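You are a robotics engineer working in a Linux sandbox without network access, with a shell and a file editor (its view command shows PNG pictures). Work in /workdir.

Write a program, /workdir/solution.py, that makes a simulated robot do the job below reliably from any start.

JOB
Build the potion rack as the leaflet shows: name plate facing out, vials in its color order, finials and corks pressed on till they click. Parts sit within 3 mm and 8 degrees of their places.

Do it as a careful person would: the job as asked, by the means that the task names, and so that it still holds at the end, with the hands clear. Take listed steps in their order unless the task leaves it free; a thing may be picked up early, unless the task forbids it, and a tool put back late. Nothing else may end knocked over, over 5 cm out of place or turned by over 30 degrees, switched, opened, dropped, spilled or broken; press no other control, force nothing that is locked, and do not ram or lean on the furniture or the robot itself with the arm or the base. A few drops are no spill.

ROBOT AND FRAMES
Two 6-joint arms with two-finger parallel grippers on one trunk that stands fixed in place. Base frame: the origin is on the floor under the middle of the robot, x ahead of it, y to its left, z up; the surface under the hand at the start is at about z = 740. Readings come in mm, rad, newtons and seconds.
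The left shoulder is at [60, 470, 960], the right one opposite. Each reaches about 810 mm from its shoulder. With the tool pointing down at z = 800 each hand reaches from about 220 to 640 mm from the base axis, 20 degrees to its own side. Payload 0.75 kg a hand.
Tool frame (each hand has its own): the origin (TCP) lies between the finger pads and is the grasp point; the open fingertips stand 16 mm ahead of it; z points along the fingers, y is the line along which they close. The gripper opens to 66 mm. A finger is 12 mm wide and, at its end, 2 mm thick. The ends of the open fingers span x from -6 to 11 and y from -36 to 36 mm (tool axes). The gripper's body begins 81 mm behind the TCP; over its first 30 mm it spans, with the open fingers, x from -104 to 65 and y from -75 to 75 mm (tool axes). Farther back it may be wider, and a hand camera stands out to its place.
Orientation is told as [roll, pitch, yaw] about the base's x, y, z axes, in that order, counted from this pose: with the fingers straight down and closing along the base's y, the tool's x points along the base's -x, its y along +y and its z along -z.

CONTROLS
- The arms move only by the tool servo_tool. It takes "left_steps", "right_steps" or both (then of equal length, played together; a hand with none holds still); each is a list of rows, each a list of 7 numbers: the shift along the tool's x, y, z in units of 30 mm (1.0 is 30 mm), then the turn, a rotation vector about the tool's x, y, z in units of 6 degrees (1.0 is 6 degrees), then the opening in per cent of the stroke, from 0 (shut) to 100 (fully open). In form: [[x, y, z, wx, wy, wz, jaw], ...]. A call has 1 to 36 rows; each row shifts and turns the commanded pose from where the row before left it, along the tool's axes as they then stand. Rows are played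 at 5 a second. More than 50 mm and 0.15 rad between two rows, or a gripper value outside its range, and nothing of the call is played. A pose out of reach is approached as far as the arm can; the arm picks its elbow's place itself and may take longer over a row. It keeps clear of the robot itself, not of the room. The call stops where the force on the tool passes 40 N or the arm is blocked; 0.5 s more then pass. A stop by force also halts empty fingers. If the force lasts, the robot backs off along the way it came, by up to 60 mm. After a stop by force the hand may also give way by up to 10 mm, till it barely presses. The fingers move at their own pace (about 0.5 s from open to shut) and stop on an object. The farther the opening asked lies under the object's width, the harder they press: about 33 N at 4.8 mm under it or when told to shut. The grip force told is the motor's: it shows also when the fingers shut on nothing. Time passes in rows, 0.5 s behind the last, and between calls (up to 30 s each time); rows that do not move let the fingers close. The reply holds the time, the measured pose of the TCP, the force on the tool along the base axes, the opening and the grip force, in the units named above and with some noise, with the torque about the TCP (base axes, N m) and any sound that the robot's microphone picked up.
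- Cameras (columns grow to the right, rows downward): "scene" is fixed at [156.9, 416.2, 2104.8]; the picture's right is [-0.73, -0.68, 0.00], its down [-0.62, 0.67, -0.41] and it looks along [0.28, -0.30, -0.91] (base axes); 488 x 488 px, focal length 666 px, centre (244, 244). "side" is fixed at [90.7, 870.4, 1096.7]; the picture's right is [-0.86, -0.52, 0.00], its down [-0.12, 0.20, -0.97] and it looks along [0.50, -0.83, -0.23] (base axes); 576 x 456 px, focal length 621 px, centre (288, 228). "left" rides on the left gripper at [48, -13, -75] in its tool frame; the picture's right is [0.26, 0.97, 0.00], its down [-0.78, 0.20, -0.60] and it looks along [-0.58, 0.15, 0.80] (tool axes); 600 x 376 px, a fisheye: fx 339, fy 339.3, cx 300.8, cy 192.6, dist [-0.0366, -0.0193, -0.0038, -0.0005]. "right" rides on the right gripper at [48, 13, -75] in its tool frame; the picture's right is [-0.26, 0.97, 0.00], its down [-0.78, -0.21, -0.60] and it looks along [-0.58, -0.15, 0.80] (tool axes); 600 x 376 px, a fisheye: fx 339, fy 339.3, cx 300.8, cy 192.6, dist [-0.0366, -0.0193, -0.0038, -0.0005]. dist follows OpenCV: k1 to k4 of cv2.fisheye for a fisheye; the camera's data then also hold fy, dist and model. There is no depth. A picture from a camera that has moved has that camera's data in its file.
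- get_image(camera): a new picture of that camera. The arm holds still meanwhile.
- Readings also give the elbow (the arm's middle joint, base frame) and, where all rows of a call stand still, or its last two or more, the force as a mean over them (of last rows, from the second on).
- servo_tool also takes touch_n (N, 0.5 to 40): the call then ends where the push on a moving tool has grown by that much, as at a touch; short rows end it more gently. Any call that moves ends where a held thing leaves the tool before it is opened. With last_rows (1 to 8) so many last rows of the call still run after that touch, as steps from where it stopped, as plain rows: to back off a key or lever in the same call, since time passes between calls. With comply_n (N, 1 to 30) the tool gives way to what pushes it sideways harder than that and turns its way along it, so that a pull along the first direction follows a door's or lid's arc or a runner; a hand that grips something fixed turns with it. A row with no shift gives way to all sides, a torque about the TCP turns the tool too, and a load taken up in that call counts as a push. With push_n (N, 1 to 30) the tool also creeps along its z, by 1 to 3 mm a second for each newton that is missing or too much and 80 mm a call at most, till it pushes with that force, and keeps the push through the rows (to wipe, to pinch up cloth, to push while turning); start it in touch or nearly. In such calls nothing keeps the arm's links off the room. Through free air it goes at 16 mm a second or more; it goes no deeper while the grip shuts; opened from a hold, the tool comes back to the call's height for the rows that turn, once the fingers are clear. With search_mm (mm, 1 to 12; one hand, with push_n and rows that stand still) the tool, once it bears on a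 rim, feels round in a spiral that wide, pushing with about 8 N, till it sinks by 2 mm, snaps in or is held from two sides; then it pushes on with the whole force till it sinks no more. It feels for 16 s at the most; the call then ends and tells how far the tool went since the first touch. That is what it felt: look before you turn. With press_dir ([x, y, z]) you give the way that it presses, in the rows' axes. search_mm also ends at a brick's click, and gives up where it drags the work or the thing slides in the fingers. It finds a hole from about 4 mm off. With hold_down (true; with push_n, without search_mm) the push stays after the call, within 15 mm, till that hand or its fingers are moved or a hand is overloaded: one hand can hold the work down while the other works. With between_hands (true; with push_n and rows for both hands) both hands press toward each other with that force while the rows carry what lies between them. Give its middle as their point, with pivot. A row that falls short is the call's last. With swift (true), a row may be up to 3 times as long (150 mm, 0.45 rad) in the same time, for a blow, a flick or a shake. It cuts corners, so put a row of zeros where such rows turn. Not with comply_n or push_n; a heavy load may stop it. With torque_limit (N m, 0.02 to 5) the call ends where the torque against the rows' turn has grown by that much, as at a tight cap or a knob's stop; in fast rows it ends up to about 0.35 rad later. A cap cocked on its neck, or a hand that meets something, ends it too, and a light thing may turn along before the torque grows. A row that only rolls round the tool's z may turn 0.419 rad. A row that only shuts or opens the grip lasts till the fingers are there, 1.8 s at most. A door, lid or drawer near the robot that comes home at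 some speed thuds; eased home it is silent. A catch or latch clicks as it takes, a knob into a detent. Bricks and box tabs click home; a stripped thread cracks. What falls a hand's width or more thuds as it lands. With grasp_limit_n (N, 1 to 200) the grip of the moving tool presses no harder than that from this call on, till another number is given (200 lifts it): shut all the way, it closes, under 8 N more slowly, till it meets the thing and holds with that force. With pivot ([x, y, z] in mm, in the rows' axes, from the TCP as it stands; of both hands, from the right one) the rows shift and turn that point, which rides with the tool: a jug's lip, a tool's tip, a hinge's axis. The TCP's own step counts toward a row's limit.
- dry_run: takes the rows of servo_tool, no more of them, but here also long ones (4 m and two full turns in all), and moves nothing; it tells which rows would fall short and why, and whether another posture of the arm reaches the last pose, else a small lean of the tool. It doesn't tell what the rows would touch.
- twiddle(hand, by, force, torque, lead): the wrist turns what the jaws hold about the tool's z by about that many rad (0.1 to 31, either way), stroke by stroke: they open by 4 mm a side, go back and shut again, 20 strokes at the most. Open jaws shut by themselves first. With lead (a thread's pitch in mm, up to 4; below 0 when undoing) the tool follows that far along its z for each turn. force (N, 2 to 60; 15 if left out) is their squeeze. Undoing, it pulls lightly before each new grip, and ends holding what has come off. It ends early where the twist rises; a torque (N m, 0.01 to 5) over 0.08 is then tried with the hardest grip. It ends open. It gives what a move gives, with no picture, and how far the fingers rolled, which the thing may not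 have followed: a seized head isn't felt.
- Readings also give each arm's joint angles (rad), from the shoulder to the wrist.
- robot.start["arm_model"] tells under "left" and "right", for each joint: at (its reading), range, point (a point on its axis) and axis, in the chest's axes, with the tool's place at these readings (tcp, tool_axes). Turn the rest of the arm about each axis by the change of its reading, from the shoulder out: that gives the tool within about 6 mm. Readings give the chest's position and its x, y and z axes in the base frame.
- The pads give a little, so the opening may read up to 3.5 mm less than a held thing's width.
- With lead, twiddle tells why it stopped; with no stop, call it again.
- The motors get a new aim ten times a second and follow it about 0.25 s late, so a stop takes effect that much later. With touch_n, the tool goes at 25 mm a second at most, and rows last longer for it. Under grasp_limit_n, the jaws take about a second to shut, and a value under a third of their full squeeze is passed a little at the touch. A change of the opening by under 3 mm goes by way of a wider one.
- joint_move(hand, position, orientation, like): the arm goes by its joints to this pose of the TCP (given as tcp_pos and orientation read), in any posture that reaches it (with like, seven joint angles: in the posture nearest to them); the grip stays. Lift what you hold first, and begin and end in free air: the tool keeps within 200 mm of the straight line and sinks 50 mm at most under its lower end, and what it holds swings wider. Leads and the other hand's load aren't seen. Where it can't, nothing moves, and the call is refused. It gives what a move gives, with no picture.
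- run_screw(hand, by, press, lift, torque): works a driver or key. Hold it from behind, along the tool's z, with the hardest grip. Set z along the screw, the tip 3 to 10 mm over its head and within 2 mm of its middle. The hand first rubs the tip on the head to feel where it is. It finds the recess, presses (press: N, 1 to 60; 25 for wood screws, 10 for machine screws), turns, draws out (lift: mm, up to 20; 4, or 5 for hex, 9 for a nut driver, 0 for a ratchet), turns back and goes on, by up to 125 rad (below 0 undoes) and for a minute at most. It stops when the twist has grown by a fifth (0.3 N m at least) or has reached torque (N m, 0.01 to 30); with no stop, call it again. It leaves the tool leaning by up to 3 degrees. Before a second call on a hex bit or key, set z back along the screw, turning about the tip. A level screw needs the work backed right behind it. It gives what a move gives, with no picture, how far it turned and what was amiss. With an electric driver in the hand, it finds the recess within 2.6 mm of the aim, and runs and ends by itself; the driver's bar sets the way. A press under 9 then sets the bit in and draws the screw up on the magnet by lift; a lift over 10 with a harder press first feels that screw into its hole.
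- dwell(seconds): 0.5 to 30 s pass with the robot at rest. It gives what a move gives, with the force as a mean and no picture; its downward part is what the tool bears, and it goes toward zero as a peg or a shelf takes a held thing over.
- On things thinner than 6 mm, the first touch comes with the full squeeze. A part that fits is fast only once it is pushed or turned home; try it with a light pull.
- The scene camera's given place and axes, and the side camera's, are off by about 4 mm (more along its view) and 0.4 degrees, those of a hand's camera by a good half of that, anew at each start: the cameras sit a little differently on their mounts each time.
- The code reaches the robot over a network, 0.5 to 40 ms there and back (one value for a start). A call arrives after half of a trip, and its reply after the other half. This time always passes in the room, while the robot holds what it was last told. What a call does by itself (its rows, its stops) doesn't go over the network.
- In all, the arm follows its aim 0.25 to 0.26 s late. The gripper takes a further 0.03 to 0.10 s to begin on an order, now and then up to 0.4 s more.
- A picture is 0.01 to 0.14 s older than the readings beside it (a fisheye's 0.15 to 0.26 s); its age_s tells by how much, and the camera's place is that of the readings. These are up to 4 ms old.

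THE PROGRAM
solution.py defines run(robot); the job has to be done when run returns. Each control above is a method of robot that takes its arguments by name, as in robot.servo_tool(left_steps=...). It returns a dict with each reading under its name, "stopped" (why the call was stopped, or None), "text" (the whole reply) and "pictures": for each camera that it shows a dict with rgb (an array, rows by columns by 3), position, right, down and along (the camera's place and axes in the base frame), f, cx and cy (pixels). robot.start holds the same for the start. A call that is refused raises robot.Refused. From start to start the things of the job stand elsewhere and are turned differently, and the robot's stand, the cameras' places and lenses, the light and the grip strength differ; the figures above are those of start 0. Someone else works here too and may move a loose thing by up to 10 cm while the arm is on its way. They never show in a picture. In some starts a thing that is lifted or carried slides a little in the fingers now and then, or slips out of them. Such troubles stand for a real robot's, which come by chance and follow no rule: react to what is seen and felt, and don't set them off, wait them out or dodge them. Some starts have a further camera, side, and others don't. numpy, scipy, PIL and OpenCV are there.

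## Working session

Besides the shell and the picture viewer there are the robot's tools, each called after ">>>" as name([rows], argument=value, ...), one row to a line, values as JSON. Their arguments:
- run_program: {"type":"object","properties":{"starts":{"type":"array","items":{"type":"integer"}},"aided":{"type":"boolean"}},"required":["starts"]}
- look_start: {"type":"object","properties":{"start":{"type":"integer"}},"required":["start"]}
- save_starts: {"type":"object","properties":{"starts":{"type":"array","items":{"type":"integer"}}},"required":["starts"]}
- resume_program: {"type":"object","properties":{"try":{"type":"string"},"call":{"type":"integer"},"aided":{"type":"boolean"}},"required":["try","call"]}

Start 0 reads:
t: 0.0
left_tcp_pos: [344.3, 73.3, 963.5]
left_orientation: [0.014, 0.01, -0.004]
left_ft_force: [-0.7, -0.3, -0.5]
left_moment: [0.01, 0.0, 0.01]
left_width: 66.0
left_finger_force: 0.0
left_joint angles: [0.949, 0.489, 0.0, 1.194, 0.0, 1.477, 0.944]
left_elbow: [172.9, 313.9, 1193.5]
right_tcp_pos: [368.0, -196.1, 1026.4]
right_orientation: [-0.011, 0.01, 0.004]
right_ft_force: [0.4, 0.1, 0.3]
right_moment: [-0.01, 0.04, -0.01]
right_width: 66.2
right_finger_force: 0.3
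right_joint angles: [0.726, 0.192, 0.0, 1.435, 0.0, 1.529, 0.723]
right_elbow: [146.0, -393.2, 1247.0]
chest position: [-0.0, -0.1, 960.1]
chest axes: [[1.0, 0.0, 0.0], [0.0, 1.0, 0.0], [0.0, 0.0, 1.0]]
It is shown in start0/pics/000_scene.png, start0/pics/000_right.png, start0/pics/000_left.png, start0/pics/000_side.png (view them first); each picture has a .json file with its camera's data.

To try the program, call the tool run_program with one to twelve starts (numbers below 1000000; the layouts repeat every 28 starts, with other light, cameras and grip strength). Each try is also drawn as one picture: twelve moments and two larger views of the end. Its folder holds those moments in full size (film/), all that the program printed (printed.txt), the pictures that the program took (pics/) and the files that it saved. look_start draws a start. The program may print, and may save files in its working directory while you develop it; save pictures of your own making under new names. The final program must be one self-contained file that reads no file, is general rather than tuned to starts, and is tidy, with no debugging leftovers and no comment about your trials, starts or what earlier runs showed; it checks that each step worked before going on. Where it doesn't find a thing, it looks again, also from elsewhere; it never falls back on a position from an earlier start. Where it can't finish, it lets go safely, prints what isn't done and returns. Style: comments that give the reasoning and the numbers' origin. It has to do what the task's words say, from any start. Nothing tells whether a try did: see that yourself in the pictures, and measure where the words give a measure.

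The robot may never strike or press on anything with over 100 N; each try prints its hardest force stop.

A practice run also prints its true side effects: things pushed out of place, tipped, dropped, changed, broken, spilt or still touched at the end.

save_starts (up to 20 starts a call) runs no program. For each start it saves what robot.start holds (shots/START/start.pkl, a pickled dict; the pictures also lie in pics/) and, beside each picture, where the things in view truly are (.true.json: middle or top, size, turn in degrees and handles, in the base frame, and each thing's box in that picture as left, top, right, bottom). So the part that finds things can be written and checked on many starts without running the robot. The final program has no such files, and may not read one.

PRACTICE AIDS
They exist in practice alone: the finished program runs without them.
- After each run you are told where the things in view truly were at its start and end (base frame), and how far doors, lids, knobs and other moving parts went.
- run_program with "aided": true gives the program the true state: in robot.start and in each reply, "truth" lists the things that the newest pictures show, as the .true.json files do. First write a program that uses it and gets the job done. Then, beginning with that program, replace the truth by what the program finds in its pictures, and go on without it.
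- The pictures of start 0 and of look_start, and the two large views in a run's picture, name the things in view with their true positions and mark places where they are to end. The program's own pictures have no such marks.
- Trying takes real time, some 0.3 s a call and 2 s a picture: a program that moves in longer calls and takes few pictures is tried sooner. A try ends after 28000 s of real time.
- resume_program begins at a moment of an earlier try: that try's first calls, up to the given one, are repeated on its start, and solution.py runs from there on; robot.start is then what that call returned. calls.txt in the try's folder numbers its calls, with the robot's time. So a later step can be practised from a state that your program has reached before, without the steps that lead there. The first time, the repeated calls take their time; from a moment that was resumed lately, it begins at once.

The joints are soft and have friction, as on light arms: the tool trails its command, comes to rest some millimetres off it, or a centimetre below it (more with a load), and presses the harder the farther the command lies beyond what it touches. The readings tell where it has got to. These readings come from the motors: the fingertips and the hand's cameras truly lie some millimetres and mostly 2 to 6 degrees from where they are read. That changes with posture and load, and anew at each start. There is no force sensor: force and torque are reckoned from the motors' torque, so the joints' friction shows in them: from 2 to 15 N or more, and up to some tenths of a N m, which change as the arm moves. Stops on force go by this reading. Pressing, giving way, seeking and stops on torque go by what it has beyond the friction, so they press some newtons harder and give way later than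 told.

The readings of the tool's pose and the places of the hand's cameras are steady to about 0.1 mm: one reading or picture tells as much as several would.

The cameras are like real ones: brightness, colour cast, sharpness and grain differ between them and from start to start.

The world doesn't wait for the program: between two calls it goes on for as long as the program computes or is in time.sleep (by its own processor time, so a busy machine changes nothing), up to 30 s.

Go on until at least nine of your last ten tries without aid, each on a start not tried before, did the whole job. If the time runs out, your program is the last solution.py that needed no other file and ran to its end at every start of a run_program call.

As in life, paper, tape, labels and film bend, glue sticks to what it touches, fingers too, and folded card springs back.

```bash
cd /workdir; ls -laR . | head -50; cat start0/pics/*.json; nproc; free -g; python3 -c "import cv2, numpy, scipy; print(cv2.__version__, numpy.__version__, scipy.__version__)"; pip list 2>/dev/null
```

```text
.:
total 16
drwxr-xr-x  4 agent agent 4096 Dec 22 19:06 .
drwxr-xr-x 22 root  root  4096 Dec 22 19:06 ..
drwxr-xr-x  2 agent agent 4096 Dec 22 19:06 pics
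drwxr-xr-x  3 agent agent 4096 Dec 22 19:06 start0

./pics:
total 8
drwxr-xr-x 2 agent agent 4096 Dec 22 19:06 .
drwxr-xr-x 4 agent agent 4096 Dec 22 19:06 ..

./start0:
total 12
drwxr-xr-x 3 agent agent 4096 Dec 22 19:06 .
drwxr-xr-x 4 agent agent 4096 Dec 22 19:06 ..
drwxr-xr-x 2 agent agent 4096 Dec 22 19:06 pics

./start0/pics:
total 1360
drwxr-xr-x 2 agent agent   4096 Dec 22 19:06 .
drwxr-xr-x 3 agent agent   4096 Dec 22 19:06 ..
-rw-r--r-- 1 agent agent    274 Jan  1  1970 000_left.json
-rw-r--r-- 1 agent agent 314536 Jan  1  1970 000_left.png
-rw-r--r-- 1 agent agent    275 Jan  1  1970 000_right.json
-rw-r--r-- 1 agent agent 291678 Jan  1  1970 000_right.png
-rw-r--r-- 1 agent agent    197 Jan  1  1970 000_scene.json
-rw-r--r-- 1 agent agent 376637 Jan  1  1970 000_scene.png
-rw-r--r-- 1 agent agent    195 Jan  1  1970 000_side.json
-rw-r--r-- 1 agent agent 380573 Jan  1  1970 000_side.png
{"position": [297.4, 61.0, 1039.3], "right": [-0.2522, 0.9676, 0.0162], "down": [0.7828, 0.1941, 0.5912], "along": [0.5689, 0.1618, -0.8064], "f": 339.0, "cx": 300.8, "cy": 192.6, "fy": 339.3, "dist": [-0.0366, -0.0193, -0.0038, -0.0005], "model": "fisheye", "age_s": 0.173}{"position": [321.4, -182.6, 1101.5], "right": [0.2519, 0.9676, -0.0133], "down": [0.7833, -0.1958, 0.59], "along": [0.5683, -0.159, -0.8073], "f": 339.0, "cx": 300.8, "cy": 192.6, "fy": 339.3, "dist": [-0.0366, -0.0193, -0.0038, -0.0005], "model": "fisheye", "age_s": 0.166}{"position": [156.9, 416.2, 2104.8], "right": [-0.7309, -0.6825, 0.0], "down": [-0.6232, 0.6674, -0.4076], "along": [0.2782, -0.2979, -0.9132], "f": 666.3, "cx": 244.0, "cy": 244.0, "age_s": 0.081}{"position": [90.7, 870.4, 1096.7], "right": [-0.8572, -0.515, 0.0], "down": [-0.1178, 0.1962, -0.9735], "along": [0.5013, -0.8345, -0.2288], "f":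 620.8, "cx": 288.0, "cy": 228.0, "age_s": 0.104}2
               total        used        free      shared  buff/cache   available
Mem:               3           0           3           0           0           3
Swap:              0           0           0
4.12.0 2.3.5 1.16.1
```

View /workdir/start0/pics/000_scene.png

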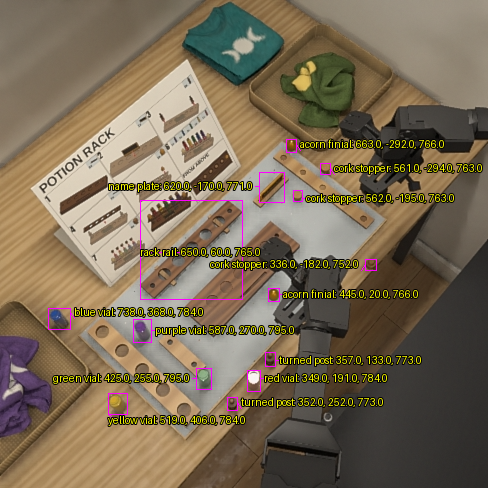

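View /workdir/start0/pics/000_right.png

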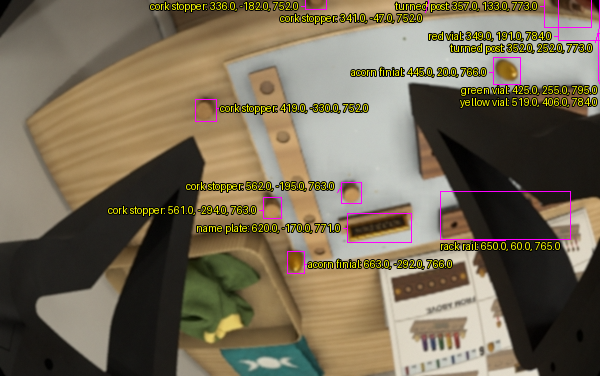

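View /workdir/start0/pics/000_left.png

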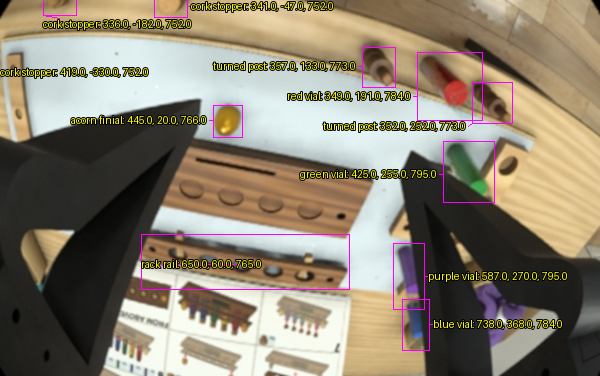

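View /workdir/start0/pics/000_side.png

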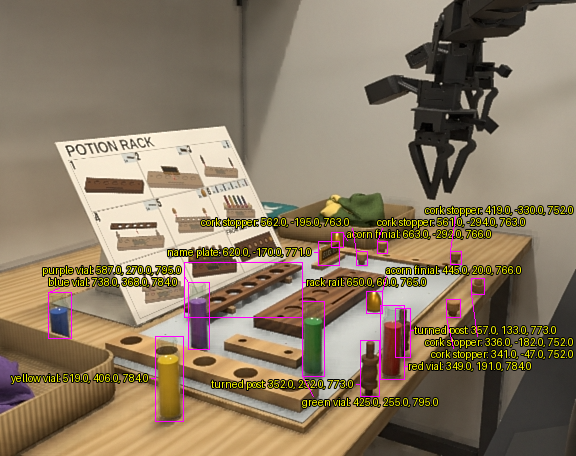

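>>> save_starts(starts=[0,1,2,3,4,5,6,7,8,9,10,11,12,13])

```text
shots/0: start.pkl, pics/000_scene.true.json, pics/000_right.true.json, pics/000_left.true.json, pics/000_side.true.json
shots/1: start.pkl, pics/000_scene.true.json, pics/000_right.true.json, pics/000_left.true.json, pics/000_side.true.json
shots/2: start.pkl, pics/000_scene.true.json, pics/000_right.true.json, pics/000_left.true.json, pics/000_side.true.json
shots/3: start.pkl, pics/000_scene.true.json, pics/000_right.true.json, pics/000_left.true.json, pics/000_side.true.json
shots/4: start.pkl, pics/000_scene.true.json, pics/000_right.true.json, pics/000_left.true.json, pics/000_side.true.json
shots/5: start.pkl, pics/000_scene.true.json, pics/000_right.true.json, pics/000_left.true.json, pics/000_side.true.json
shots/6: start.pkl, pics/000_scene.true.json, pics/000_right.true.json, pics/000_left.true.json, pics/000_side.true.json
shots/7: start.pkl, pics/000_scene.true.json, pics/000_right.true.json, pics/000_left.true.json, pics/000_side.true.json
shots/8: start.pkl, pics/000_scene.true.json, pics/000_right.true.json, pics/000_left.true.json, pics/000_side.true.json
shots/9: start.pkl, pics/000_scene.true.json, pics/000_right.true.json, pics/000_left.true.json, pics/000_side.true.json
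shots/10: start.pkl, pics/000_scene.true.json, pics/000_right.true.json, pics/000_left.true.json, pics/000_side.true.json
shots/11: start.pkl, pics/000_scene.true.json, pics/000_right.true.json, pics/000_left.true.json, pics/000_side.true.json
shots/12: start.pkl, pics/000_scene.true.json, pics/000_right.true.json, pics/000_left.true.json, pics/000_side.true.json
shots/13: start.pkl, pics/000_scene.true.json, pics/000_right.true.json, pics/000_left.true.json, pics/000_side.true.json
```

```bash
cd /workdir; ls shots/0 shots/0/pics; cat shots/0/pics/000_scene.true.json; echo; python3 -c "
import pickle
s=pickle.load(open('shots/0/start.pkl','rb'))
for k,v in s.items():
    if k=='pictures':
        for c,p in v.items(): print(c,{a:(b if a!='rgb' else b.shape) for a,b in p.items()})
    else: print(k,':',v)
"
```

```text
shots/0:
pics
start.pkl

shots/0/pics:
000_left.json
000_left.png
000_left.true.json
000_right.json
000_right.png
000_right.true.json
000_scene.json
000_scene.png
000_scene.true.json
000_side.json
000_side.png
000_side.true.json
{"time_s": 0.0, "things": [{"name": "name plate", "centre": [620.0, -170.0, 771.0], "size": [80.0, 5.0, 34.0], "yaw": -90.0, "tilt": 0, "foot_top_z": [754.0, 788.0], "box": [259, 172, 284, 202]}, {"name": "rack rail", "centre": [650.0, 60.0, 765.0], "size": [280.0, 44.0, 8.0], "yaw": -90.0, "tilt": 0, "foot_top_z": [761.0, 769.0], "box": [140, 200, 242, 299]}, {"name": "turned post", "centre": [352.0, 252.0, 773.0], "size": [20.0, 20.0, 66.0], "yaw": -112.0, "tilt": 0, "foot_top_z": [740.0, 806.0], "box": [227, 397, 237, 410]}, {"name": "turned post", "centre": [357.0, 133.0, 773.0], "size": [20.0, 20.0, 66.0], "yaw": -174.0, "tilt": 0, "foot_top_z": [740.0, 806.0], "box": [265, 352, 275, 366]}, {"name": "red vial", "centre": [349.0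, 191.0, 784.0], "size": [26.0, 26.0, 88.0], "yaw": 125.0, "tilt": 0, "foot_top_z": [740.0, 828.0], "box": [247, 370, 260, 391]}, {"name": "yellow vial", "centre": [519.0, 406.0, 784.0], "size": [26.0, 26.0, 88.0], "yaw": 137.0, "tilt": 0, "foot_top_z": [740.0, 828.0], "box": [108, 393, 127, 414]}, {"name": "green vial", "centre": [425.0, 255.0, 795.0], "size": [26.0, 26.0, 88.0], "yaw": -118.0, "tilt": 0, "foot_top_z": [751.0, 839.0], "box": [196, 368, 211, 389]}, {"name": "blue vial", "centre": [738.0, 368.0, 784.0], "size": [26.0, 26.0, 88.0], "yaw": 3.0, "tilt": 0, "foot_top_z": [740.0, 828.0], "box": [48, 308, 70, 329]}, {"name": "purple vial", "centre": [587.0, 270.0, 795.0], "size": [26.0, 26.0, 88.0], "yaw": 144.0, "tilt": 0, "foot_top_z": [751.0, 839.0], "box": [133, 319, 151, 342]}, {"name": "acorn finial", "centre": [663.0, -292.0, 766.0], "size": [24.0, 24.0, 31.0], "yaw": -139.0, "tilt": 0, "foot_top_z": [751.0, 782.0], "box": [286, 139, 296, 152]}, {"name": "acorn finial", "centre": [445.0, 20.0, 766.0], "size": [24.0, 24.0, 31.0], "yaw": -132.0, "tilt": 0, "foot_top_z": [751.0, 782.0], "box": [268, 288, 279, 301]}, {"name": "cork stopper", "centre": [336.0, -182.0, 752.0], "size": [21.0, 21.0, 24.0], "yaw": 169.0, "tilt": 180, "foot_top_z": [740.0, 764.0], "box": [365, 259, 376, 270]}, {"name": "cork stopper", "centre": [561.0, -294.0, 763.0], "size": [21.0, 21.0, 24.0], "yaw": 18.0, "tilt": 0, "foot_top_z": [751.0, 775.0], "box": [320, 163, 330, 174]}, {"name": "cork stopper", "centre": [419.0, -330.0, 752.0], "size": [21.0, 21.0, 24.0], "yaw": -39.0, "tilt": 0, "foot_top_z": [740.0, 764.0]}, {"name": "cork stopper", "centre": [341.0, -47.0, 752.0], "size": [21.0, 21.0, 24.0], "yaw": -42.0, "tilt": 0, "foot_top_z": [740.0, 764.0]}, {"name": "cork stopper",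 "centre": [562.0, -195.0, 763.0], "size": [21.0, 21.0, 24.0], "yaw": -64.0, "tilt": 0, "foot_top_z": [751.0, 775.0], "box": [293, 190, 302, 201]}]}
stopped : None
text : t: 0.0
left_tcp_pos: [344.3, 73.3, 963.5]
left_orientation: [0.014, 0.01, -0.004]
left_ft_force: [-0.7, -0.3, -0.5]
left_moment: [0.01, 0.0, 0.01]
left_width: 66.0
left_finger_force: 0.0
left_joint angles: [0.949, 0.489, 0.0, 1.194, 0.0, 1.477, 0.944]
left_elbow: [172.9, 313.9, 1193.5]
right_tcp_pos: [368.0, -196.1, 1026.4]
right_orientation: [-0.011, 0.01, 0.004]
right_ft_force: [0.4, 0.1, 0.3]
right_moment: [-0.01, 0.04, -0.01]
right_width: 66.2
right_finger_force: 0.3
right_joint angles: [0.726, 0.192, 0.0, 1.435, 0.0, 1.529, 0.723]
right_elbow: [146.0, -393.2, 1247.0]
chest position: [-0.0, -0.1, 960.1]
chest axes: [[1.0, 0.0, 0.0], [0.0, 1.0, 0.0], [0.0, 0.0, 1.0]]
t : 0.0
left_tcp_pos : [344.3, 73.3, 963.5]
left_orientation : [0.014, 0.01, -0.004]
left_ft_force : [-0.7, -0.3, -0.5]
left_moment : [0.01, 0.0, 0.01]
left_width : 66.0
left_finger_force : 0.0
left_joint angles : [0.949, 0.489, 0.0, 1.194, 0.0, 1.477, 0.944]
left_elbow : [172.9, 313.9, 1193.5]
right_tcp_pos : [368.0, -196.1, 1026.4]
right_orientation : [-0.011, 0.01, 0.004]
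right_ft_force : [0.4, 0.1, 0.3]
right_moment : [-0.01, 0.04, -0.01]
right_width : 66.2
right_finger_force : 0.3
right_joint angles : [0.726, 0.192, 0.0, 1.435, 0.0, 1.529, 0.723]
right_elbow : [146.0, -393.2, 1247.0]
chest position : [-0.0, -0.1, 960.1]
chest axes : [[1.0, 0.0, 0.0], [0.0, 1.0, 0.0], [0.0, 0.0, 1.0]]
scene {'position': array([ 156.9,  416.2, 2104.8]), 'right': array([-0.7309, -0.6825,  0.    ]), 'down': array([-0.6232,  0.6674, -0.4076]), 'along': array([ 0.2782, -0.2979, -0.9132]), 'f': 666.3, 'cx': 244.0, 'cy': 244.0, 'age_s': 0.081, 'rgb': (488, 488, 3)}
right {'position': array([ 321.4, -182.6, 1101.5]), 'right': array([ 0.2519,  0.9676, -0.0133]), 'down': array([ 0.7833, -0.1958,  0.59  ]), 'along': array([ 0.5683, -0.159 , -0.8073]), 'f': 339.0, 'cx': 300.8, 'cy': 192.6, 'fy': 339.3, 'dist': array([-0.0366, -0.0193, -0.0038, -0.0005]), 'model': 'fisheye', 'age_s': 0.166, 'rgb': (376, 600, 3)}
left {'position': array([ 297.4,   61. , 1039.3]), 'right': array([-0.2522,  0.9676,  0.0162]), 'down': array([0.7828, 0.1941, 0.5912]), 'along': array([ 0.5689,  0.1618, -0.8064]), 'f': 339.0, 'cx': 300.8, 'cy': 192.6, 'fy': 339.3, 'dist': array([-0.0366, -0.0193, -0.0038, -0.0005]), 'model': 'fisheye', 'age_s': 0.173, 'rgb': (376, 600, 3)}
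side {'position': array([  90.7,  870.4, 1096.7]), 'right': array([-0.8572, -0.515 ,  0.    ]), 'down': array([-0.1178,  0.1962, -0.9735]), 'along': array([ 0.5013, -0.8345, -0.2288]), 'f': 620.8, 'cx': 288.0, 'cy': 228.0, 'age_s': 0.104, 'rgb': (456, 576, 3)}
arm_model : {'left': {'at': [0.94876, 0.48922, 0.0, 1.19381, 0.00035, 1.47655, 0.94387], 'range': [[-3.05433, 3.05433], [-1.81514, 1.22173], [0.0, 0.0], [0.03491, 3.10669], [-3.05433, 3.05433], [-1.8326, 2.19911], [-3.05433, 3.05433]], 'point': [[60.0, 470.0, -48.0], [60.0, 470.0, 0.0], [60.0, 470.0, 0.0], [172.8, 312.7, 236.8], [288.6, 151.2, 214.4], [346.5, 70.4, 203.2], [345.3, 71.9, 98.5]], 'axis': [[0.0, 0.0, -1.0], [0.8127, 0.5827, 0.0], [0.0, 0.0, 0.0], [0.8127, 0.5827, 0.0], [-0.579, 0.8076, 0.112], [0.8127, 0.5827, -0.0004], [0.0108, -0.0144, 0.9998]], 'slides': [False, False, False, False, False, False, False], 'tcp': [344.4, 73.3, 3.5], 'tool_axes': [[-0.9999, 0.004, 0.0101], [0.0041, 0.9999, 0.0144], [-0.0101, 0.0144, -0.9998]]}, 'right': {'at': [0.72658, 0.19268, 0.0, 1.43501, 0.0, 1.52961, 0.72204], 'range': [[-3.05433, 3.05433], [-1.81514, 1.22173], [0.0, 0.0], [0.03491, 3.10669], [-3.05433, 3.05433], [-1.8326, 2.19911], [-3.05433, 3.05433]], 'point': [[60.0, -470.0, -48.1], [60.0, -470.0, 0.0], [60.0, -470.0, 0.0], [146.6, -393.0, 283.1], [295.9, -260.4, 271.7], [370.5, -194.1, 266.0], [369.3, -195.1, 161.3]], 'axis': [[0.0, 0.0, 1.0], [-0.6643, 0.7475, 0.0], [0.0, 0.0, 0.0], [-0.6643, 0.7475, 0.0], [0.7463, 0.6632, -0.0567], [-0.6643, 0.7475, 0.0001], [-0.0117, -0.0103, -0.9999]], 'slides': [False, False, False, False, False, False, False], 'tcp': [368.3, -196.1, 66.3], 'tool_axes': [[-0.9999, -0.0036, 0.0109], [-0.0037, 0.9999, -0.0102], [-0.0109, -0.0103, -0.9999]]}}
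```

>>> save_starts(starts=[14,15,16,17,18,19,20,21,22,23,24,25,26,27])

```text
shots/14: start.pkl, pics/000_scene.true.json, pics/000_right.true.json, pics/000_left.true.json, pics/000_side.true.json
shots/15: start.pkl, pics/000_scene.true.json, pics/000_right.true.json, pics/000_left.true.json, pics/000_side.true.json
shots/16: start.pkl, pics/000_scene.true.json, pics/000_right.true.json, pics/000_left.true.json, pics/000_side.true.json
shots/17: start.pkl, pics/000_scene.true.json, pics/000_right.true.json, pics/000_left.true.json, pics/000_side.true.json
shots/18: start.pkl, pics/000_scene.true.json, pics/000_right.true.json, pics/000_left.true.json, pics/000_side.true.json
shots/19: start.pkl, pics/000_scene.true.json, pics/000_right.true.json, pics/000_left.true.json, pics/000_side.true.json
shots/20: start.pkl, pics/000_scene.true.json, pics/000_right.true.json, pics/000_left.true.json, pics/000_side.true.json
shots/21: start.pkl, pics/000_scene.true.json, pics/000_right.true.json, pics/000_left.true.json, pics/000_side.true.json
shots/22: start.pkl, pics/000_scene.true.json, pics/000_right.true.json, pics/000_left.true.json, pics/000_side.true.json
shots/23: start.pkl, pics/000_scene.true.json, pics/000_right.true.json, pics/000_left.true.json, pics/000_side.true.json
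shots/24: start.pkl, pics/000_scene.true.json, pics/000_right.true.json, pics/000_left.true.json, pics/000_side.true.json
shots/25: start.pkl, pics/000_scene.true.json, pics/000_right.true.json, pics/000_left.true.json, pics/000_side.true.json
shots/26: start.pkl, pics/000_scene.true.json, pics/000_right.true.json, pics/000_left.true.json, pics/000_side.true.json
shots/27: start.pkl, pics/000_scene.true.json, pics/000_right.true.json, pics/000_left.true.json, pics/000_side.true.json
```

```bash
cd /workdir; mkdir -p tmp; cat > tmp/mont.py <<'E'
import sys,cv2,numpy as np
def mont(files,out,cols,scale=1.0,crop=None):
    ims=[]
    for f in files:
        im=cv2.imread(f)
        if crop: im=im[crop[1]:crop[3],crop[0]:crop[2]]
        im=cv2.resize(im,None,fx=scale,fy=scale,interpolation=cv2.INTER_CUBIC)
        ims.append(im)
    h=max(i.shape[0] for i in ims); w=max(i.shape[1] for i in ims)
    rows=(len(ims)+cols-1)//cols
    M=np.zeros((rows*h,cols*w,3),np.uint8)
    for k,i in enumerate(ims):
        M[k//cols*h:k//cols*h+i.shape[0],k%cols*w:k%cols*w+i.shape[1]]=i
    cv2.imwrite(out,M)
if __name__=='__main__':
    mont(sys.argv[4:],sys.argv[1],int(sys.argv[2]),float(sys.argv[3]))
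E
python3 tmp/mont.py tmp/a.png 1 3 shots/0/pics/000_scene.png; python3 tmp/mont.py tmp/b.png 1 2.6 shots/0/pics/000_side.png; python3 tmp/mont.py tmp/c.png 4 1 shots/{1,2,3,4,5,6,7,8,9,10,11,12}/pics/000_scene.png
```

```text
(no output)
```

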